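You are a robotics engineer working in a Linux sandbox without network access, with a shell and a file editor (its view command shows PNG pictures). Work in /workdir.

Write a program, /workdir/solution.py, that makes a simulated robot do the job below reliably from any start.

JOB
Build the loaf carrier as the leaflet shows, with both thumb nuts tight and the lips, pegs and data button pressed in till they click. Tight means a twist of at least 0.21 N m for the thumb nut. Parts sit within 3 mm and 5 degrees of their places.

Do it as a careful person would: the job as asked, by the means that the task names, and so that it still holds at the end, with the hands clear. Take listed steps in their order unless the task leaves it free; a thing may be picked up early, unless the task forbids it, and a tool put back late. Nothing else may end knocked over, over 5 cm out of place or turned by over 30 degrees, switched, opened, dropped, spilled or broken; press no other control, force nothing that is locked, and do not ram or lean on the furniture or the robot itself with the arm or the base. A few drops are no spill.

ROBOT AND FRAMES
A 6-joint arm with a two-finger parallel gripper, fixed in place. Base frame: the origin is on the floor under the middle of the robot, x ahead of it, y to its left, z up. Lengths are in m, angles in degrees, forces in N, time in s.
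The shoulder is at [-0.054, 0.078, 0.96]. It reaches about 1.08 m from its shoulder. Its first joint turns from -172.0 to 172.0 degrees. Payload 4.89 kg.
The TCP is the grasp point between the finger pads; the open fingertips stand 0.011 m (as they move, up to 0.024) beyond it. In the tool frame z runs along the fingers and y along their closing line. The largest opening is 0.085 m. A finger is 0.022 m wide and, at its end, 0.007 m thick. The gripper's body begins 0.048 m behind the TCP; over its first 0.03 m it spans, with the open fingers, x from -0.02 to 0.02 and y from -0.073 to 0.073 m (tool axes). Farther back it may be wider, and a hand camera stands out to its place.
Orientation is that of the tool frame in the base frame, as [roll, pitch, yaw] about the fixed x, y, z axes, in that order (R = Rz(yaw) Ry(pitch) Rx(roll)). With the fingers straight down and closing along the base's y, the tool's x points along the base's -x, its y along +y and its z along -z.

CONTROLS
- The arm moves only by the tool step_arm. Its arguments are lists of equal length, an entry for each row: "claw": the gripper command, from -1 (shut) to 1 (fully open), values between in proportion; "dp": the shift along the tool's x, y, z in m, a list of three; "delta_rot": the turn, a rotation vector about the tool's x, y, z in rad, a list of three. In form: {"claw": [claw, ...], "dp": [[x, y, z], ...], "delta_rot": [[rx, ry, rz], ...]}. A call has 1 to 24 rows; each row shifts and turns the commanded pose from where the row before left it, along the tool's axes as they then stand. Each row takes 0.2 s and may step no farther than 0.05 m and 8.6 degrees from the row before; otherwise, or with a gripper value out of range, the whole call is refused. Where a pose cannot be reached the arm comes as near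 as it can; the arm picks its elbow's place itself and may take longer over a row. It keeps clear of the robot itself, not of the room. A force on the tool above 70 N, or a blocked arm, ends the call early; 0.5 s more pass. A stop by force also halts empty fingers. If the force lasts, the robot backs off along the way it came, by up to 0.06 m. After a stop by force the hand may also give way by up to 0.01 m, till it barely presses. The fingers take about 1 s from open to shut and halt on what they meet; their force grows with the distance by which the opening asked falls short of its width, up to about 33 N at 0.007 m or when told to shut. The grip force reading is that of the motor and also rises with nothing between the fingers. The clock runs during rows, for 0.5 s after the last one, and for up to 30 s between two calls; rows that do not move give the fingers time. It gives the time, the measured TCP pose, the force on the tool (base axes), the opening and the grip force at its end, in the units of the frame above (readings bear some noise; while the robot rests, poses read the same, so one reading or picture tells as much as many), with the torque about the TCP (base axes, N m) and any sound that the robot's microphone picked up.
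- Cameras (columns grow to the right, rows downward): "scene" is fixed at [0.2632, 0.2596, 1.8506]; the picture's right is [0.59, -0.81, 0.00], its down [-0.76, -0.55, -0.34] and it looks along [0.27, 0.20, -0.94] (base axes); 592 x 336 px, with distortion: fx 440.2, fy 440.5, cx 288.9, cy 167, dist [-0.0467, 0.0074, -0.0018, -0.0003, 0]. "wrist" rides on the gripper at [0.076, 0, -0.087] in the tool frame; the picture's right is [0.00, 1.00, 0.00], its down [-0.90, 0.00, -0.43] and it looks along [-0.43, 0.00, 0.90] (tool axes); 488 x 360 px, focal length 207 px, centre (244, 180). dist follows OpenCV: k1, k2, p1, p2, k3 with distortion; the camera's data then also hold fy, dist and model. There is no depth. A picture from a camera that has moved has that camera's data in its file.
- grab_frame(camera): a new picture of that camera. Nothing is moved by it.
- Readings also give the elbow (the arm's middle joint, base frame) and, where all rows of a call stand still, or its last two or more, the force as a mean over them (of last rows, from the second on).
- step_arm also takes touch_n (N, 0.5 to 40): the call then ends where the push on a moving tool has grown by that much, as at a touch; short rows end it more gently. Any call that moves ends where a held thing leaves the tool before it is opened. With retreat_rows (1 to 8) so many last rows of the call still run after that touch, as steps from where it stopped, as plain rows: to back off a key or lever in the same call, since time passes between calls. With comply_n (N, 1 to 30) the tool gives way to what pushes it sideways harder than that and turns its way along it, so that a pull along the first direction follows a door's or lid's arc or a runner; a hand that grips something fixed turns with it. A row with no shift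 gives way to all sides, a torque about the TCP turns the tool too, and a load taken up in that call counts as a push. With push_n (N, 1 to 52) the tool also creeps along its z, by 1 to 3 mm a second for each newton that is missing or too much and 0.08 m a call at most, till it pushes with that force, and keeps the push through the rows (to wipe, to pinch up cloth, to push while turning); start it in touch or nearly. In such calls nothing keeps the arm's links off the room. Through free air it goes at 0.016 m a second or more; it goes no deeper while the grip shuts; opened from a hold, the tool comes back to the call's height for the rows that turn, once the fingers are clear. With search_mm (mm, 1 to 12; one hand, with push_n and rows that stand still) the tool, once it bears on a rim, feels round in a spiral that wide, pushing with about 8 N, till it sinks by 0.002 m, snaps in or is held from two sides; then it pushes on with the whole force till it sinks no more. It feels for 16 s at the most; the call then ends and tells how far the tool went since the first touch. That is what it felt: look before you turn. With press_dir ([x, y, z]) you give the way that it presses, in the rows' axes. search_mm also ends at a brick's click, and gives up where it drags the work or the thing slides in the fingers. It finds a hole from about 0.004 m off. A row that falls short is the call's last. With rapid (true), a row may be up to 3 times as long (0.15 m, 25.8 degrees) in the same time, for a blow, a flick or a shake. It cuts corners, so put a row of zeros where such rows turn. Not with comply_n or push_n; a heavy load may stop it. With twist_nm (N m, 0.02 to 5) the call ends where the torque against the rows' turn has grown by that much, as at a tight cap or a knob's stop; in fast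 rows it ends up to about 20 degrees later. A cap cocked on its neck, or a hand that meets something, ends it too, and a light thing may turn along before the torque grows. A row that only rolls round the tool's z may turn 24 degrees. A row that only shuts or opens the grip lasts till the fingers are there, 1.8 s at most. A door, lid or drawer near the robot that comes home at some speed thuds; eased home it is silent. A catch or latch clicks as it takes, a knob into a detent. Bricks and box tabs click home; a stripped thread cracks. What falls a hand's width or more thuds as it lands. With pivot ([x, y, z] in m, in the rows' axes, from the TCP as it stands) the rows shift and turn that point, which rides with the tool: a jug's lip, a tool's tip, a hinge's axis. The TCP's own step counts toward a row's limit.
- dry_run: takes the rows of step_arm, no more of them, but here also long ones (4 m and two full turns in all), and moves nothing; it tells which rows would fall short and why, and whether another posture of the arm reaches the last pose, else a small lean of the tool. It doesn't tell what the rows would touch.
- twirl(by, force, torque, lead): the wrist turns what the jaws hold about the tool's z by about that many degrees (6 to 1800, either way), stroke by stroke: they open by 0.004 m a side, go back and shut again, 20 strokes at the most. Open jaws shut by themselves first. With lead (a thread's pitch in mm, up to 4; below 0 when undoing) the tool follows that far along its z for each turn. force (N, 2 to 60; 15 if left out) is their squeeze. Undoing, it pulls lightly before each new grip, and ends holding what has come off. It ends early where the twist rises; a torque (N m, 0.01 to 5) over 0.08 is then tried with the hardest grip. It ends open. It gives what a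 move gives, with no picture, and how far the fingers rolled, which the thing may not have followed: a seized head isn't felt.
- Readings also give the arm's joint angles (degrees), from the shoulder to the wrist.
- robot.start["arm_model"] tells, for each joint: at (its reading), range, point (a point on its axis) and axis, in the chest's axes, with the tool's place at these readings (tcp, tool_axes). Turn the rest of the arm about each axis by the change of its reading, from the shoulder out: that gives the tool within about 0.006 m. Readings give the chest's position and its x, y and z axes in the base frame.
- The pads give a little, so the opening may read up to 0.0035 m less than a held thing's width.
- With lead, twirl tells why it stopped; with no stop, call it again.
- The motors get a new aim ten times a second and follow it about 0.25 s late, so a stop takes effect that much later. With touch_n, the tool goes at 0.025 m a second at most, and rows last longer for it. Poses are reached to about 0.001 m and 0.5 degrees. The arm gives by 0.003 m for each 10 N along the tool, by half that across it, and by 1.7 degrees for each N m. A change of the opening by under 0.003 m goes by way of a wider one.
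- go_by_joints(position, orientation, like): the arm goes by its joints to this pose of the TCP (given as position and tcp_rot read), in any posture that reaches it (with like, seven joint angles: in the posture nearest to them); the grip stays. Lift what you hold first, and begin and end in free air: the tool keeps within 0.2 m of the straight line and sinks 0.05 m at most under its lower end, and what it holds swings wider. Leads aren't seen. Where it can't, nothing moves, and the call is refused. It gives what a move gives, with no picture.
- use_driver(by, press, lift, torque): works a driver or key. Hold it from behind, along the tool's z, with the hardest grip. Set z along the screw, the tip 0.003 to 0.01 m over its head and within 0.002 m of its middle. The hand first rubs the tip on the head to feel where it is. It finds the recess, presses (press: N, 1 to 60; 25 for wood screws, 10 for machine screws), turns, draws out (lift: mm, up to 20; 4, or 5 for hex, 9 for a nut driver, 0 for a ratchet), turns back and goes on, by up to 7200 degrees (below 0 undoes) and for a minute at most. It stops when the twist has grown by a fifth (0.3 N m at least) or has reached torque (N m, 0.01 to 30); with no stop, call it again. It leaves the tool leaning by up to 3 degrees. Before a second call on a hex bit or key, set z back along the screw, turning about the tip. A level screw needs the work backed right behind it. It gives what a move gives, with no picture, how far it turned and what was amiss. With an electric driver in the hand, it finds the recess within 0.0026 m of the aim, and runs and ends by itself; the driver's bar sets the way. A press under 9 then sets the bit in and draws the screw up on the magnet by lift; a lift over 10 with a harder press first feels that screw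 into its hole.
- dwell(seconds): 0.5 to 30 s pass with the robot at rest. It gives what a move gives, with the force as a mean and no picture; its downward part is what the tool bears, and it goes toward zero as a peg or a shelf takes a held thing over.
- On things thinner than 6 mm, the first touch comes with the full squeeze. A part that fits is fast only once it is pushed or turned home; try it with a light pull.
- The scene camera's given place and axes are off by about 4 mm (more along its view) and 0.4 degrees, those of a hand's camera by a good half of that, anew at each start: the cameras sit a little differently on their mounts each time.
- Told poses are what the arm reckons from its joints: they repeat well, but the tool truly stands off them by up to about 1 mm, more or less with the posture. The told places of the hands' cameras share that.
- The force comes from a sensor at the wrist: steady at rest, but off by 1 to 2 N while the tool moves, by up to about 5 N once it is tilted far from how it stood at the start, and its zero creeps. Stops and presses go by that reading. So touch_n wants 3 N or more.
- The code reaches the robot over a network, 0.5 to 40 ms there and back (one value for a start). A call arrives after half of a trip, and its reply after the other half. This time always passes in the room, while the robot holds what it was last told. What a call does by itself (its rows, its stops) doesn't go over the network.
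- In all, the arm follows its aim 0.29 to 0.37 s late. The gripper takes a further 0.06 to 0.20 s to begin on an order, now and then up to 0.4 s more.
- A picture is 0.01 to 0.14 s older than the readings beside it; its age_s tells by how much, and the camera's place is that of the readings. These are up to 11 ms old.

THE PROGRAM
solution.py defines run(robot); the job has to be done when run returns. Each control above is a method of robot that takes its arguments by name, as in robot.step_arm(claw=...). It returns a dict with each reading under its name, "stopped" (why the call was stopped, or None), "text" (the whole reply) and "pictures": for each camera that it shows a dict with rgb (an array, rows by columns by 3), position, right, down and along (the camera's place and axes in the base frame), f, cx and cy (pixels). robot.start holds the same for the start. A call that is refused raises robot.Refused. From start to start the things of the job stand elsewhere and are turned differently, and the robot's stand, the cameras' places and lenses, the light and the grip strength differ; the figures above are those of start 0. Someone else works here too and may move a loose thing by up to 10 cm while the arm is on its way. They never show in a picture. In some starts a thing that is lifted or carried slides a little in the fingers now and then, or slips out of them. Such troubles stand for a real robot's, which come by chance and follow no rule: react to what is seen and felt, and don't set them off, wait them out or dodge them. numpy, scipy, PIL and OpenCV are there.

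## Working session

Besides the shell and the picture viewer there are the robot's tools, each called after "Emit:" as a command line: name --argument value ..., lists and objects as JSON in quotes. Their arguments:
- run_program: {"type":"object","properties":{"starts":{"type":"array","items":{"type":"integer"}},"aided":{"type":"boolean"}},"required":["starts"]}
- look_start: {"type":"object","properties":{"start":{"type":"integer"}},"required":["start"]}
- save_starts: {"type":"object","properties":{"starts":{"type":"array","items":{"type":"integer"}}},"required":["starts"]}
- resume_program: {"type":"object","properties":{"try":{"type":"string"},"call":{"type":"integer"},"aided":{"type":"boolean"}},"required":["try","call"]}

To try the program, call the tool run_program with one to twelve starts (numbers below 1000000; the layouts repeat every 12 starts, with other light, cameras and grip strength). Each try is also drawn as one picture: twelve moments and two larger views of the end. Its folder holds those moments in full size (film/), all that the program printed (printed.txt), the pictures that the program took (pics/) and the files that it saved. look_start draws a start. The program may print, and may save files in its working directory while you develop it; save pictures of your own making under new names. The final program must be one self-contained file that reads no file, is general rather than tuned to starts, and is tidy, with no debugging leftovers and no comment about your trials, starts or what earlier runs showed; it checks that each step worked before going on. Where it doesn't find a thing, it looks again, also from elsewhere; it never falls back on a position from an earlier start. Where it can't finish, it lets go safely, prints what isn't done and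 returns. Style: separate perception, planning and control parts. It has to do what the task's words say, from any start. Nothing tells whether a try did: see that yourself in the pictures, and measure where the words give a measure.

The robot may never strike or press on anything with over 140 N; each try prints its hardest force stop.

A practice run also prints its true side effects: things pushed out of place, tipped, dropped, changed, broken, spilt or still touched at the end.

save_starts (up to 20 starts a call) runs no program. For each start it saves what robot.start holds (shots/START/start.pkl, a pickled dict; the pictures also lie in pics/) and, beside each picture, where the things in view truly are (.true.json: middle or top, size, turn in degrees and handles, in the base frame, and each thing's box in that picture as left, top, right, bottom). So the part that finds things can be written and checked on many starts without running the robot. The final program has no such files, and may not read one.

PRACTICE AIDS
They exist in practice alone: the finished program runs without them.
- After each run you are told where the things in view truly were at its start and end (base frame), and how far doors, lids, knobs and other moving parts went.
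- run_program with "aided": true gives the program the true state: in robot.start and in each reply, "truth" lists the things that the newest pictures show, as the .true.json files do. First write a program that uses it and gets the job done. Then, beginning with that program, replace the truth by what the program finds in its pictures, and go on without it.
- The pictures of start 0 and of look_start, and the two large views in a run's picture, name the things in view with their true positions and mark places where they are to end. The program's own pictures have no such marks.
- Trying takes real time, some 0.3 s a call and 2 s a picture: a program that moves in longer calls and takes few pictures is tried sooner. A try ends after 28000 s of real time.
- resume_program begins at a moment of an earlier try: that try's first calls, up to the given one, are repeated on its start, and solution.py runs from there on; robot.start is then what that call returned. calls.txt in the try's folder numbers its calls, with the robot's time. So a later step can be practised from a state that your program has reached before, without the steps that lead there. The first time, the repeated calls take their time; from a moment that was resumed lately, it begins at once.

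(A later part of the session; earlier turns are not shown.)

Emit:
run_program --starts '[7,0,9,6]' --aided true

```text
start 7: the program ran to its end; ended at 1140 s after 469 calls; force stops 0; side effects: none; picture: runs/017_start7/film.png
truly, at the start (base frame, m): carrier floor middle [0.65, 0.375, 0.819], turned -90.0 degrees; end plate middle [0.66, 0.76, 0.802], turned -90.0 degrees; divider middle [0.49, 0.76, 0.787], turned -90.0 degrees; end plate middle [0.66, 0.68, 0.802], turned -90.0 degrees; divider middle [0.49, 0.68, 0.787], turned -90.0 degrees; fence rod middle [0.615, 0.088, 0.814], turned -90.0 degrees; fence rod middle [0.615, 0.03, 0.814], turned -90.0 degrees; fence rod middle [0.615, -0.028, 0.814], turned -90.0 degrees; fence rod middle [0.675, 0.088, 0.814], turned -90.0 degrees; fence rod middle [0.675, 0.03, 0.814], turned -90.0 degrees; fence rod middle [0.675, -0.028, 0.814], turned -90.0 degrees; top rail middle [0.455, 0.375, 0.756], turned -90.0 degrees; lip strip middle [0.532, 0.447, 0.748], turned 74.0 degrees; lip strip middle [0.406, 0.475, 0.748], turned 85.0 degrees; lip strip middle [0.529, -0.128, 0.748], turned 176.0 degrees; thumb nut middle [0.716, 0.06, 0.749], turned 133.0 degrees
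truly, at the end (base frame, m): carrier floor middle [0.65, 0.375, 0.819], turned -90.0 degrees; end plate middle [0.65, 0.572, 0.815], turned -90.0 degrees; divider middle [0.645, 0.439, 0.788], turned -90.0 degrees; end plate middle [0.65, 0.18, 0.815], turned -90.0 degrees; divider middle [0.646, 0.311, 0.788], turned -90.0 degrees; fence rod middle [0.696, 0.344, 0.815], turned -75.0 degrees; fence rod middle [0.696, 0.407, 0.815], turned -45.0 degrees; fence rod middle [0.695, 0.471, 0.815], turned -45.0 degrees; fence rod middle [0.695, 0.215, 0.815], turned -30.0 degrees; fence rod middle [0.695, 0.535, 0.815], turned 0.0 degrees; fence rod middle [0.696, 0.28, 0.815], turned -60.0 degrees; top rail middle [0.695, 0.376, 0.877], turned -90.0 degrees; lip strip middle [0.593, 0.247, 0.765], turned 90.0 degrees; lip strip middle [0.593, 0.375, 0.765], turned 90.0 degrees; lip strip middle [0.593, 0.503, 0.765], turned -90.0 degrees; thumb nut middle [0.696, 0.571, 0.89], turned 130.0 degrees
 LOCATE_FLOOR
  #463 t1127 step_7  [634.5 495.  934.9] [179.7, 18.9, 180.0] F[0.5, 0.6, 0.5] T[-0.06, 0.12, 0.0] w85.3  
  #464 pic
  #465 t1130 step_12  [634.4 254.5 944.7] [-179.8, 19.0, -180.0] F[-0.1, 0.9, 0.3] T[-0.1, 0.04, -0.01] w85.3  
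  #466 pic
  #467 t1133 step_10  [714.5 374.7 992.4] [-179.7, -5.8, -179.9] F[0.0, 0.2, -0.6] T[-0.04, 0.02, 0.0] w85.3  
  #468 pic
 floor 0.73 floor [648.5 374.9 756.3] [-0.  0. -0.] m0.00 TRUE-believed [1.5 0.  0.2] yaw -90.0 tilt 0 (2.6s)
 height -0.6 rail [694.5 374.9 872.3] [-0.  0. -0.] m0.82 TRUE-believed [0.5 1.1 0.7] yaw -90.0 tilt 0
 height -1.8 rod [694.6 470.9 756.3] [-0.  0. -0.] m0.61 TRUE-believed [0.4 0.1 0.7] yaw -45.0 tilt 0
 height -0.6 rod [694.5 406.9 756.3] [-0.  0. -0.] m0.59 TRUE-believed [1.5 0.1 0.7] yaw -45.0 tilt 0
 height -1.8 rod [694.5 342.9 756.3] [-0.  0. -0.] m0.63 TRUE-believed [1.5 1.1 0.7] yaw -75.0 tilt 0
 height -0.6 rod [694.5 278.9 756.3] [-0.  0. -0.] m0.57 TRUE-believed [1.5 1.1 0.7] yaw -60.0 tilt 0
 height -1.8 rod [694.6 534.9 756.3] [-0.  0. -0.] m0.52 TRUE-believed [0.4 0.1 0.7] yaw 0.0 tilt 0
 height -1.2 rod [694.4 214.9 756.3] [-0.  0. -0.] m0.60 TRUE-believed [0.6 0.1 0.7] yaw -30.0 tilt 0
 height 0.0 divider [644.5 311.  756.3] [-0.  0. -0.] m0.75 TRUE-believed [1.5 0.  0.2] yaw -90.0 tilt 0
 height -0.6 divider [644.5 438.9 756.3] [-0.  0. -0.] m0.74 TRUE-believed [0.5 0.  0.2] yaw -90.0 tilt 0
 height -0.6 end plate [648.4 178.9 756.4] [-0.  0. -0.] m0.40 TRUE-believed [1.6 1.  0.6] yaw -90.0 tilt 0
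 height 0.6 end plate [648.6 570.9 756.3] [-0.  0. -0.] m0.31 TRUE-believed [1.4 1.  0.7] yaw -90.0 tilt 0
 height 1.8 lip [591.6 503.  756.3] [-0.  0. -0.] m0.82 TRUE-believed [1.4 0.  0.7] yaw -90.0 tilt 0
 height -0.6 lip [591.4 247.  756.4] [-0.  0. -0.] m0.80 TRUE-believed [1.6 0.  0.6] yaw 90.0 tilt 0
 height -0.6 nut [694.6 570.9 880.3] [-0.  0. -0.] m0.72 TRUE-believed [1.4 0.1 0.2] yaw 130.0 tilt 0
 height -0.6 button [694.5 374.9 880.3] [-0.  0. -0.] m0.74 TRUE none
 height 0.0 peg [694.6 438.9 880.3] [-0.  0. -0.] m0.72 TRUE none
 height 0.0 peg [694.5 310.9 880.3] [-0.  0. -0.] m0.70 TRUE none
 height 0.0 lip [591.5 375.  756.3] [-0.  0. -0.] m0.74 TRUE-believed [1.5 0.  0.7] yaw 90.0 tilt 0
 height -0.6 nut [694.4 178.9 880.3] [-0.  0. -0.] m0.69 TRUE-believed [  1.6 392.1   0.2] yaw 130.0 tilt 0
  #469 t1140 step_14  [ 715.   375.  1149.2] [-179.7, -5.8, 180.0] F[0.0, 0.8, -0.5] T[-0.12, 0.02, 0.0] w85.3  
The loaf carrier is built.
END t1140 calls 469

start 0: the program ran to its end; ended at 2003 s after 1207 calls; force stops 0; side effects: none; picture: runs/017_start0/film.png
truly, at the start (base frame, m): carrier floor middle [0.656, 0.44, 0.819], turned -89.0 degrees; end plate middle [0.66, 0.81, 0.802], turned -90.0 degrees; divider middle [0.49, 0.81, 0.787], turned -90.0 degrees; end plate middle [0.66, 0.73, 0.802], turned -90.0 degrees; divider middle [0.49, 0.73, 0.787], turned -90.0 degrees; fence rod middle [0.615, 0.138, 0.814], turned -90.0 degrees; fence rod middle [0.615, 0.08, 0.814], turned -90.0 degrees; fence rod middle [0.615, 0.022, 0.814], turned -90.0 degrees; fence rod middle [0.675, 0.138, 0.814], turned -90.0 degrees; fence rod middle [0.675, 0.08, 0.814], turned -90.0 degrees; fence rod middle [0.675, 0.022, 0.814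], turned -90.0 degrees; top rail middle [0.455, 0.425, 0.756], turned -90.0 degrees; lip strip middle [0.399, 0.695, 0.748], turned -87.0 degrees; lip strip middle [0.486, 0.655, 0.748], turned 2.0 degrees; lip strip middle [0.52, 0.299, 0.748], turned 74.0 degrees; thumb nut middle [0.419, 0.415, 0.749], turned -143.0 degrees
truly, at the end (base frame, m): carrier floor middle [0.647, 0.427, 0.819], turned -87.0 degrees; end plate middle [0.638, 0.623, 0.815], turned -87.0 degrees; divider middle [0.64, 0.491, 0.788], turned 93.0 degrees; end plate middle [0.657, 0.231, 0.815], turned -87.0 degrees; divider middle [0.646, 0.363, 0.788], turned -87.0 degrees; fence rod middle [0.701, 0.392, 0.763], turned -72.0 degrees; fence rod middle [0.691, 0.463, 0.763], turned -57.0 degrees; fence rod middle [0.767, 0.412, 0.746], turned -37.0 degrees; fence rod middle [0.685, 0.589, 0.815], turned -13.0 degrees; fence rod middle [0.7, 0.519, 0.763], turned -101.0 degrees; fence rod middle [0.694, 0.331, 0.763], turned -74.0 degrees; top rail middle [0.455, 0.425, 0.756], turned -90.0 degrees; lip strip middle [0.596, 0.296, 0.765], turned -87.0 degrees; lip strip middle [0.59, 0.424, 0.765], turned 93.0 degrees; lip strip middle [0.584, 0.552, 0.765], turned 93.0 degrees; thumb nut middle [0.419, 0.415, 0.749], turned -143.0 degrees
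4.7] [-179.6, -35.0, 179.8] F[1.6, 0.5, -0.5] T[-0.08, 0.24, 0.05] w28.4  
  #1189 t1967 step_1  [564.5 155.  784.7] [-179.6, -35.0, 179.8] F[1.4, 0.7, -0.7] T[-0.1, 0.23, 0.05] w0.0  
  #1190 t1968 step_1  [564.4 155.  784.7] [-179.6, -35.0, 179.8] F[1.5, 0.4, -0.4] T[-0.06, 0.21, 0.04] w28.8  
  #1191 t1970 step_6  [589.9 154.8 822. ] [-179.6, -35.0, 179.8] F[1.1, 0.7, -1.5] T[-0.11, 0.26, 0.04] w28.8  
Setback: the rod is not between the fingers.
== t1970 #1191 REVIEW [564. 154. 785.]
  #1192 t1972 step_5  [590.  154.2 871.2] [-179.6, -34.9, 179.8] F[1.2, 0.5, -0.8] T[-0.09, 0.21, 0.02] w28.8  
  #1193 t1975 step_14  [603.8 100.  981.3] [179.9, -6.2, 126.9] F[0.5, 0.3, -0.4] T[-0.05, 0.09, 0.0] w85.3  
  #1194 pic
  #1195 t1979 step_14  [592.5 161.8 888.7] [180.0, 14.0, -163.3] F[-0.5, -0.1, 1.3] T[0.0, -0.01, 0.0] w85.3  
  #1196 pic
  #1197 t1982 step_14  [562.3 168.8 891.1] [-179.9, 21.2, -83.1] F[0.0, 0.1, -0.3] T[-0.03, 0.01, -0.01] w85.3  
  #1198 pic
 track rod [453.8 153.5 760.8] [ 0.1 90.   0.4] m0.32 TRUE-believed [182.2 177.2   2.2] yaw -74.0 tilt 90
 reconsidered True rod [453.8 153.5 760.8] [ 0.1 90.   0.4] m0.32 TRUE-believed [182.2 177.2   2.2] yaw -74.0 tilt 90
 found 
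== t1982 #1198 CARRY rod [453.8 153.5 760.8] [ 0.1 90.   0.4] m0.32 -> rod rack cost 7.9 lean 70 open 28
  #1199 t1989 step_17  [448.1 153.1 825.7] [180.0, 20.0, -179.6] F[-0.1, -0.4, 0.4] T[0.05, 0.02, 0.02] w28.4  
  #1200 pic
 track rod [566.2 154.  760.8] [ 179.9  -90.  -180. ] m0.38 TRUE-believed [185.8 176.9   2.2] yaw -74.0 tilt 90
  #1201 t1990 step_2  [448.1 153.3 815.5] [180.0, 20.0, 179.9] F[-0.4, -0.9, 0.6] T[0.11, -0.03, 0.05] w28.4  
  #1202 t1992 step_7 touch_n=8 [459.7 153.4 783.2] [180.0, 19.9, 179.9] F[-0.7, 0.0, 0.9] T[0.0, -0.03, 0.0] w28.4  
  #1203 t1993 step_1  [459.6 153.4 783.2] [180.0, 19.9, 179.9] F[-0.1, -0.1, 0.7] T[0.0, 0.04, 0.0] w0.0  
  #1204 t1994 step_1  [459.6 153.4 783.2] [180.0, 20.0, 179.9] F[-0.4, -0.1, 0.8] T[0.0, 0.01, 0.01] w28.8  
  #1205 t1996 step_6  [444.1 153.3 825.6] [-180.0, 19.9, 179.9] F[0.1, -0.3, 0.1] T[0.04, 0.03, 0.0] w28.8  
Setback: the rod is not between the fingers.
Stopping: giving up on the rod.
  #1206 t2002 step_24  [ 444.6  153.6 1103.9] [-180.0, 20.0, 179.9] F[-0.2, -0.6, 0.2] T[0.08, -0.01, 0.01] w28.8  
  #1207 t2003 step_4  [ 445.4  153.5 1150.8] [-180.0, 19.9, 179.9] F[-0.4, -0.5, 1.0] T[0.06, 0.01, 0.01] w28.8  
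Not mounted and fast: 1 x rod, 1 x rail, 2 x nut, 1 x button, 2 x peg.
END t2003 calls 1207

start 9: the program ran to its end; ended at 2188 s after 1197 calls; force stops 0; side effects: none; picture: runs/017_start9/film.png
truly, at the start (base frame, m): carrier floor middle [0.581, 0.12, 0.819], turned -90.0 degrees; end plate middle [0.61, 0.51, 0.802], turned -90.0 degrees; divider middle [0.44, 0.51, 0.787], turned -90.0 degrees; end plate middle [0.61, 0.43, 0.802], turned -90.0 degrees; divider middle [0.44, 0.43, 0.787], turned -90.0 degrees; fence rod middle [0.565, -0.162, 0.814], turned -90.0 degrees; fence rod middle [0.565, -0.22, 0.814], turned -90.0 degrees; fence rod middle [0.565, -0.278, 0.814], turned -90.0 degrees; fence rod middle [0.625, -0.162, 0.814], turned -90.0 degrees; fence rod middle [0.625, -0.22, 0.814], turned -90.0 degrees; fence rod middle [0.625, -0.278, 0.814], turned -90.0 degrees; top rail middle [0.405, 0.125, 0.756], turned -90.0 degrees; lip strip middle [0.655, 0.358, 0.748], turned -172.0 degrees; lip strip middle [0.462, 0.259, 0.748], turned -74.0 degrees; lip strip middle [0.356, 0.229, 0.748], turned 88.0 degrees; thumb nut middle [0.624, -0.121, 0.749], turned 179.0 degrees
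truly, at the end (base frame, m): carrier floor middle [0.581, 0.12, 0.819], turned -90.0 degrees; end plate middle [0.582, -0.076, 0.815], turned -90.0 degrees; divider middle [0.578, 0.056, 0.788], turned -90.0 degrees; end plate middle [0.581, 0.316, 0.815], turned -90.0 degrees; divider middle [0.577, 0.184, 0.788], turned -90.0 degrees; fence rod middle [0.627, 0.216, 0.815], turned -44.0 degrees; fence rod middle [0.627, 0.152, 0.815], turned -60.0 degrees; fence rod middle [0.609, -0.046, 0.763], turned -79.0 degrees; fence rod middle [0.628, 0.088, 0.815], turned -60.0 degrees; fence rod middle [0.627, 0.024, 0.815], turned -75.0 degrees; fence rod middle [0.627, 0.28, 0.815], turned 41.0 degrees; top rail middle [0.405, 0.125, 0.756], turned -90.0 degrees; lip strip middle [0.524, 0.12, 0.765], turned 91.0 degrees; lip strip middle [0.525, -0.008, 0.765], turned 90.0 degrees; lip strip middle [0.524, 0.248, 0.765], turned 90.0 degrees; thumb nut middle [0.699, -0.115, 0.749], turned 169.0 degrees
_1  [416.1 170.3 789.1] [-179.7, 35.0, 90.1] F[-0.2, 0.7, 0.8] T[0.04, -0.02, 0.02] w28.1  
  #1181 t2153 step_6  [415.7 196.7 826.2] [-179.7, 35.0, 90.1] F[-0.5, 0.4, 0.2] T[0.06, -0.08, 0.04] w28.1  
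Setback: the rod is not between the fingers.
== t2153 #1181 REVIEW [417. 172. 790.]
  #1182 t2156 step_14  [439.4 110.5 981.7] [179.9, -6.0, 110.7] F[-0.1, 0.1, 0.9] T[0.0, 0.02, -0.01] w85.1  
  #1183 pic
  #1184 t2160 step_14  [445.8 172.8 888.5] [179.9, 14.1, -179.8] F[0.1, -0.9, 0.9] T[0.17, 0.02, 0.02] w85.1  
  #1185 pic
  #1186 t2163 step_13  [422.8 211.4 886. ] [180.0, 8.8, -99.6] F[0.0, -0.3, 0.3] T[0.03, 0.02, -0.01] w85.1  
  #1187 pic
 track rail [405.  125.  752.4] [ 0. -0.  0.] m0.91 TRUE-believed [ 0.  -0.  -0.4] yaw -90.0 tilt 0
 reconsidered True rail [405.  125.  752.4] [ 0. -0.  0.] m0.91 TRUE-believed [ 0.  -0.  -0.4] yaw -90.0 tilt 0
 track rod [416.2  82.1 765.6] [  0.7 -90.  -90.7] m0.40 TRUE-believed [210.8  11.9  49.4] yaw -60.0 tilt 0
 reconsidered True rod [416.2  82.1 765.6] [  0.7 -90.  -90.7] m0.40 TRUE-believed [210.8  11.9  49.4] yaw -60.0 tilt 0
 found 
== t2163 #1187 CARRY rod [416.2  82.1 765.6] [  0.7 -90.  -90.7] m0.40 -> rod rack cost 7.9 lean 70 open 28
  #1188 t2172 step_24  [414.8  76.9 862. ] [-179.9, -20.1, 89.8] F[0.6, -0.6, 1.3] T[0.04, 0.12, 0.03] w28.5  
  #1189 t2173 step_4  [415.8  77.4 830.7] [-179.9, -20.0, 89.8] F[0.0, -0.6, 1.1] T[0.01, 0.02, 0.01] w28.5  
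  #1190 pic
 track rod [416.7 198.8 765.6] [179.3  90.   89.3] m0.44 TRUE-believed [210.4  11.2  49.4] yaw -60.0 tilt 0
  #1191 t2175 step_2  [416.3  81.7 820.6] [-179.9, -20.0, 89.8] F[0.0, -0.7, 1.5] T[0.04, 0.02, 0.0] w28.5  
  #1192 t2177 step_7 touch_n=8 [416.7  93.1 788.6] [180.0, -20.0, 89.8] F[0.5, -0.8, 0.9] T[0.05, 0.08, 0.01] w28.5  
  #1193 t2178 step_1  [416.7  93.  788.6] [180.0, -20.0, 89.8] F[0.6, -0.8, 1.0] T[0.06, 0.09, 0.03] w0.0  
  #1194 t2180 step_1  [416.7  93.  788.6] [180.0, -20.0, 89.8] F[0.8, -0.6, 1.1] T[0.04, 0.11, 0.03] w28.9  
  #1195 t2182 step_6  [415.8  78.2 830.6] [180.0, -20.0, 89.8] F[0.1, -0.1, 0.2] T[-0.01, 0.03, 0.01] w28.9  
Setback: the rod is not between the fingers.
Stopping: giving up on the rod.
  #1196 t2187 step_24  [ 415.6   76.7 1113.7] [180.0, -20.0, 89.8] F[0.7, -0.4, -0.2] T[0.08, 0.09, 0.0] w28.9  
  #1197 t2188 step_3  [ 415.7   76.7 1149.5] [180.0, -20.0, 89.8] F[0.4, -0.4, -0.1] T[0.05, 0.06, -0.01] w28.9  
Not mounted and fast: 1 x rod, 1 x rail, 2 x nut, 1 x button, 2 x peg.
END t2188 calls 1197

start 6: the program ran to its end; ended at 1156 s after 471 calls; force stops 0; side effects: none; picture: runs/017_start6/film.png
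truly, at the start (base frame, m): carrier floor middle [0.75, 0.406, 0.819], turned -89.0 degrees; end plate middle [0.76, 0.81, 0.802], turned -90.0 degrees; divider middle [0.59, 0.81, 0.787], turned -90.0 degrees; end plate middle [0.76, 0.73, 0.802], turned -90.0 degrees; divider middle [0.59, 0.73, 0.787], turned -90.0 degrees; fence rod middle [0.715, 0.138, 0.814], turned -90.0 degrees; fence rod middle [0.715, 0.08, 0.814], turned -90.0 degrees; fence rod middle [0.715, 0.022, 0.814], turned -90.0 degrees; fence rod middle [0.775, 0.138, 0.814], turned -90.0 degrees; fence rod middle [0.775, 0.08, 0.814], turned -90.0 degrees; fence rod middle [0.775, 0.022, 0.814], turned -90.0 degrees; top rail middle [0.555, 0.425, 0.756], turned -90.0 degrees; lip strip middle [0.836, 0.648, 0.748], turned 176.0 degrees; lip strip middle [0.852, 0.441, 0.748], turned 95.0 degrees; lip strip middle [0.617, 0.55, 0.748], turned -81.0 degrees; thumb nut middle [0.553, -0.015, 0.752], turned -57.0 degrees
truly, at the end (base frame, m): carrier floor middle [0.712, 0.394, 0.819], turned -78.0 degrees; end plate middle [0.753, 0.203, 0.815], turned -78.0 degrees; divider middle [0.695, 0.456, 0.788], turned -78.0 degrees; end plate middle [0.671, 0.586, 0.815], turned -78.0 degrees; divider middle [0.722, 0.331, 0.788], turned 102.0 degrees; fence rod middle [0.764, 0.372, 0.815], turned -78.0 degrees; fence rod middle [0.75, 0.435, 0.815], turned -63.0 degrees; fence rod middle [0.736, 0.498, 0.815], turned -48.0 degrees; fence rod middle [0.791, 0.247, 0.815], turned -153.0 degrees; fence rod middle [0.723, 0.56, 0.815], turned -17.0 degrees; fence rod middle [0.777, 0.31, 0.815], turned -62.0 degrees; top rail middle [0.756, 0.404, 0.877], turned -78.0 degrees; lip strip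 middle [0.684, 0.257, 0.765], turned -78.0 degrees; lip strip middle [0.656, 0.382, 0.765], turned 102.0 degrees; lip strip middle [0.629, 0.507, 0.765], turned -78.0 degrees; thumb nut middle [0.715, 0.595, 0.89], turned -81.0 degrees
8] F[-0.3, 0.1, 0.5] T[0.01, -0.03, -0.02] w85.3  
  #466 pic
  #467 t1145 step_10  [723.1 273.9 943. ] [-180.0, 18.8, -167.8] F[0.4, -0.4, 0.7] T[0.06, 0.09, 0.03] w85.3  
  #468 pic
  #469 t1148 step_11  [672.2 507.8 943.6] [-180.0, 18.8, -167.8] F[0.4, -0.7, 0.2] T[0.12, 0.07, 0.05] w85.3  
  #470 pic
 floor 0.76 floor [711.3 393.8 756.3] [ 0.  -0.  12.2] m0.00 TRUE-believed [0.8 0.2 0.2] yaw -78.0 tilt 0 (2.9s)
 height -0.6 rail [756.2 403.5 872.3] [ 0.  -0.  12.2] m0.84 TRUE-believed [-0.2  0.5  0.7] yaw -78.0 tilt 0
 height -1.8 rod [735.9 497.3 756.3] [ 0.  -0.  12.2] m0.67 TRUE-believed [0.1 0.7 0.7] yaw -48.0 tilt 0
 height -1.8 rod [749.5 434.8 756.3] [ 0.  -0.  12.2] m0.67 TRUE-believed [0.6 0.2 0.7] yaw -63.0 tilt 0
 height -1.8 rod [763.  372.2 756.3] [ 0.  -0.  12.2] m0.63 TRUE-believed [ 1.  -0.2  0.7] yaw -78.0 tilt 0
 height -1.8 rod [776.5 309.7 756.3] [ 0.  -0.  12.2] m0.62 TRUE-believed [0.5 0.3 0.7] yaw -62.0 tilt 0
 height 0.6 rod [722.4 559.9 756.3] [ 0.  -0.  12.2] m0.60 TRUE-believed [0.6 0.1 0.7] yaw -17.0 tilt 0
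 height 0.0 rod [790.  247.1 756.3] [ 0.  -0.  12.2] m0.61 TRUE-believed [ 1.  -0.1  0.7] yaw -153.0 tilt 0
 height -0.6 divider [720.9 330.4 756.3] [ 0.  -0.  12.2] m0.78 TRUE-believed [1.1 0.6 0.2] yaw 102.0 tilt 0
 height 0.0 divider [693.8 455.5 756.3] [ 0.  -0.  12.2] m0.78 TRUE-believed [1.2 0.5 0.2] yaw -78.0 tilt 0
 height 0.6 end plate [669.9 585.4 756.3] [ 0.  -0.  12.2] m0.83 TRUE-believed [1.2 0.6 0.7] yaw -78.0 tilt 0
 height -0.6 end plate [752.7 202.2 756.3] [ 0.  -0.  12.2] m0.80 TRUE-believed [0.4 0.8 0.7] yaw -78.0 tilt 0
 height 0.6 lip [628.5 506.9 756.3] [ 0.  -0.  12.2] m0.78 TRUE-believed [0.5 0.1 0.7] yaw -78.0 tilt 0
 height 0.0 lip [655.5 381.7 756.3] [ 0.  -0.  12.2] m0.77 TRUE-believed [0.5 0.3 0.7] yaw 102.0 tilt 0
 height 1.2 lip [682.6 256.6 756.2] [ 0.  -0.  12.2] m0.88 TRUE-believed [1.4 0.4 0.8] yaw -78.0 tilt 0
 height 0.0 nut [714.8 595.1 880.3] [ 0.  -0.  12.2] m0.78 TRUE-believed [ 0.2 -0.1  0.2] yaw -81.0 tilt 0
 height 0.6 nut [797.6 211.9 880.3] [ 0.  -0.  12.2] m0.77 TRUE-believed [-82.6 383.1   0.2] yaw -81.0 tilt 0
 height 0.0 button [756.2 403.5 880.3] [ 0.  -0.  12.2] m0.84 TRUE none
 height 0.6 peg [769.7 340.9 880.3] [ 0.  -0.  12.2] m0.72 TRUE none
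 height 0.0 peg [742.7 466.  880.3] [ 0.  -0.  12.2] m0.75 TRUE none
  #471 t1156 step_18  [ 672.5  508.1 1149. ] [-180.0, 18.8, -167.8] F[0.5, -0.5, 0.1] T[0.08, 0.1, 0.03] w85.3  
The loaf carrier is built.
END t1156 calls 471
```

```bash
cd /workdir; cat > lg.sh <<'EOF'
#!/bin/sh
# brief log: headers and setbacks
grep -E "^(==|Setback|Stopping|Not |The loaf|END|Trace|[A-Za-z]*Error)|slid=True|thud|pop|crack|out of reach" $1/printed.txt | sed -E 's/ \[ *-?0\. +-?0\. +/ [/; s/  +/ /g' | cut -c1-${2:-130}
EOF
chmod +x lg.sh; ./lg.sh runs/017_start7 | head -40; ./lg.sh runs/017_start9 | head -50
```

```text
== t74 #36 CARRY lip [ 527.9 -128.1 740.1] [85.6] m0.88 -> floor cost 0.1 lean 0 open 30
== t113 #53 CARRY lip [404.9 474.5 739.7] [-5.1] m0.83 -> floor cost 2.0 lean 0 open 20
Setback: the lip is not between the fingers.
== t124 #60 REVIEW [405. 475. 767.]
== t136 #66 CARRY lip [394.5 542.6 739.4] [-4.9] m0.91 -> floor cost 0.2 lean 0 open 30
== t160 #81 CARRY lip [531.1 446.7 739.9] [-16.4] m0.87 -> floor cost 0.2 lean 0 open 30
== t181 #96 CARRY divider [489.3 679.5 755.9] [-0.1] m0.74 -> floor cost 0.1 lean 0 open 26
== t206 #111 CARRY divider [489.2 759.5 756. ] [0.3] m0.76 -> floor cost 0.1 lean 0 open 26
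== t231 #126 CARRY end plate [659. 679.6 743.9] [0.2] m0.00 -> floor cost 0.2 lean 7 open 32
== t264 #143 CARRY end plate [659. 759.3 743.9] [0.2] m0.00 -> floor cost 0.7 lean 35 open 32
== t298 #161 CARRY rod [613.8 -27.8 756. ] [0.1] m0.75 -> floor cost 0.0 lean 0 open 28
== t325 #176 CARRY rod [614.1 30. 756. ] [0.1] m0.69 -> floor cost 0.0 lean 0 open 28
== t350 #191 CARRY rod [614.3 87.9 755.9] [0.1] m0.71 -> floor cost 0.0 lean 0 open 28
== t374 #206 PRESS rod [694.7 342.8 756.4] [-0.] m0.58
== t383 #211 CARRY rod [674.2 -28.1 756. ] [0.1] m0.75 -> floor cost 0.0 lean 0 open 28
== t408 #226 CARRY rod [674.1 29.9 756. ] [0.1] m0.70 -> floor cost 0.1 lean 0 open 28
== t433 #241 CARRY rod [674.1 87.9 756. ] [0.1] m0.67 -> floor cost 0.1 lean 0 open 28
== t469 #264 INSPECT_CARRIER
== t469 #264 LOCATE_FLOOR
== t478 #270 CARRY rail [453.8 374.6 751.9] [0.] m0.93 -> floor cost 0.2 lean 0 open 56
== t513 #293 CARRY nut [714.8 60.1 739.4] [-0.] m0.72 -> floor cost 0.8 lean 0 open 48
== t541 #307 TIGHTEN nut [694.8 571. 880.3] [-0.1] m0.67
== t721 #322 CARRY nut [655.7 135. 739.5] [-0.] m0.64 -> floor cost 4.8 lean 0 open 48
Setback: the nut is out of reach or blocked.
== t732 #328 REVIEW [656. 135. 779.]
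== t732 #328 LOCATE_FLOOR
== t756 #340 CARRY nut [655.7 134.8 739.5] [90.] m0.63 -> bench cost 0.5 lean 7 open 48
Setback: the nut is out of reach or blocked.
== t766 #346 REVIEW [656. 133. 770.]
== t766 #346 LOCATE_FLOOR
== t790 #358 CARRY nut [655.8 134.6 739.5] [90.] m0.58 -> bench cost 0.9 lean 15 open 48
== t814 #372 CARRY nut [813.6 52.1 740. ] [-0.] m0.77 -> floor cost 0.0 lean 0 open 48
== t835 #385 TIGHTEN nut [694.6 179.2 880.4] [0.] m0.70
== t1015 #400 CARRY button [769.2 341.9 746.7] [0.2] m0.78 -> floor cost 0.3 lean 0 open 40
Setback: the button is out of reach or blocked.
== t1026 #407 REVIEW [770. 342. 774.]
== t1045 #414 CARRY button [769.8 342.1 746.8] [165.2] m0.82 -> floor cost 0.6 lean 7 open 40
== t1071 #430 CARRY peg [505.4 203.5 747.4] [0.] m0.72 -> floor cost 0.0 lean 0 open 36
== t1097 #446 CARRY peg [ 712. -127.8 747. ] [-0.] m0.73 -> floor cost 0.0 lean 0 open 36
== t1125 #462 INSPECT_CARRIER
== t77 #36 CARRY lip [356.2 228.5 740.2] [-1.9] m0.65 -> floor cost 1.8 lean 0 open 20
Setback: the lip is not between the fingers.
== t101 #44 REVIEW [356. 228. 768.]
== t115 #51 CARRY lip [344.1 130.1 739.9] [-1.7] m0.87 -> floor cost 1.9 lean 15 open 30
== t138 #66 CARRY lip [461.8 258.3 740.2] [15.6] m0.79 -> floor cost 2.3 lean 0 open 24
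== t163 #82 CARRY lip [654.5 358. 739.7] [-81.8] m0.72 -> floor cost 5.4 lean 25 open 24
== t199 #106 CARRY peg [ 380.4 -283.7 749.8] [ 0. -90. 0.] m0.58 -> rod rack cost 7.7 lean 70 open 36
== t244 #121 CARRY divider [439.6 430.2 755.9] [-0.8] m0.69 -> floor cost 0.1 lean 0 open 26
== t271 #137 CARRY divider [440. 509.9 756. ] [-0.2] m0.69 -> floor cost 0.1 lean 0 open 26
Setback: the divider does not go in.
== t352 #202 REVIEW [577. 56. 756.]
== t352 #202 LOCATE_FLOOR
 hand slid=True divider(hand) [-4.2 0.3 80.3] [ 179.9 2. -179.8] m0.78 TRUE-believed [-2. -0.5 2.6] yaw -89.0 tilt 4
== t414 #244 CARRY end plate [609.6 430.2 743.9] [0.] m0.00 -> floor cost 0.1 lean 0 open 32
Setback: the end plate jams on its tie rod.
== t442 #262 REVIEW [580. 316. 756.]
== t442 #262 LOCATE_FLOOR
== t489 #284 CARRY end plate [609.7 509.8 743.9] [-0.2] m0.00 -> floor cost 0.1 lean 0 open 32
Setback: the end plate jams on its tie rod.
== t529 #311 REVIEW [581. -76. 756.]
== t529 #311 LOCATE_FLOOR
Setback: the end plate jams on its tie rod.
== t579 #334 REVIEW [581. -76. 756.]
== t579 #334 LOCATE_FLOOR
Setback: the end plate does not go in.
== t690 #402 REVIEW [611. 430. 744.]
== t717 #416 CARRY end plate [ 805.2 -220.6 740. ] [-0.1] m0.84 -> floor cost 0.1 lean 0 open 32
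Setback: the end plate jams on its tie rod.
== t744 #434 REVIEW [581. -76. 756.]
== t744 #434 LOCATE_FLOOR
== t798 #456 CARRY rod [ 565.1 -161.5 755.9] [-0.1] m0.48 -> floor cost 0.0 lean 0 open 28
== t822 #471 CARRY rod [ 565. -219.5 756. ] [-0.1] m0.58 -> floor cost 0.0 lean 0 open 28
== t847 #486 CARRY rod [ 564.8 -277.2 756. ] [-0.1] m0.61 -> floor cost 0.0 lean 0 open 28
Setback: the rod does not go in.
== t934 #549 REVIEW [627. 88. 757.]
== t934 #549 LOCATE_FLOOR
Setback: the rod does not go in.
== t1034 #617 REVIEW [627. 88. 757.]
== t1034 #617 LOCATE_FLOOR
 hand slid=True rod(hand) [ 20.9 0.5 104.4] [-180. -15.3 180. ] m0.64 TRUE-believed [-2.7 2.7 -0. ] yaw -82.0 tilt 21
Setback: the rod does not go in.
== t1135 #688 REVIEW [ 565. -277. 756.]
Setback: the rod has been put down unsteadily.
== t1161 #698 REVIEW [ 796. -264. 811.]
== t1172 #704 CARRY rod [ 625.1 -161.8 755.9] [-0.1] m0.55 -> floor cost 0.0 lean 0 open 28
== t1198 #719 CARRY rod [ 625.3 -219.4 756. ] [-0.1] m0.53 -> floor cost 0.0 lean 0 open 28
== t1222 #734 CARRY rod [ 625.1 -277.4 756. ] [-0.1] m0.58 -> floor cost 0.1 lean 0 open 28
== t1284 #782 CARRY rod [ 919.1 -299.4 745.5] [-17.2 -90. 0. ] m0.55 -> floor cost 8.0 lean 55 open 28
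 hand slid=True rod(hand) [-62. -0.3 109.6] [ 179.8 41.3 -180. ] m0.61 TRUE-believed [-7.3 1.2 18.9] yaw -107.0 tilt 90
 hand slid=True rod(hand) [-39.2 -0.2 117.7] [ 179.8 29. -179.9] m0.58 TRUE-believed [24. 6.6 4.1] yaw -130.0 tilt 167
```

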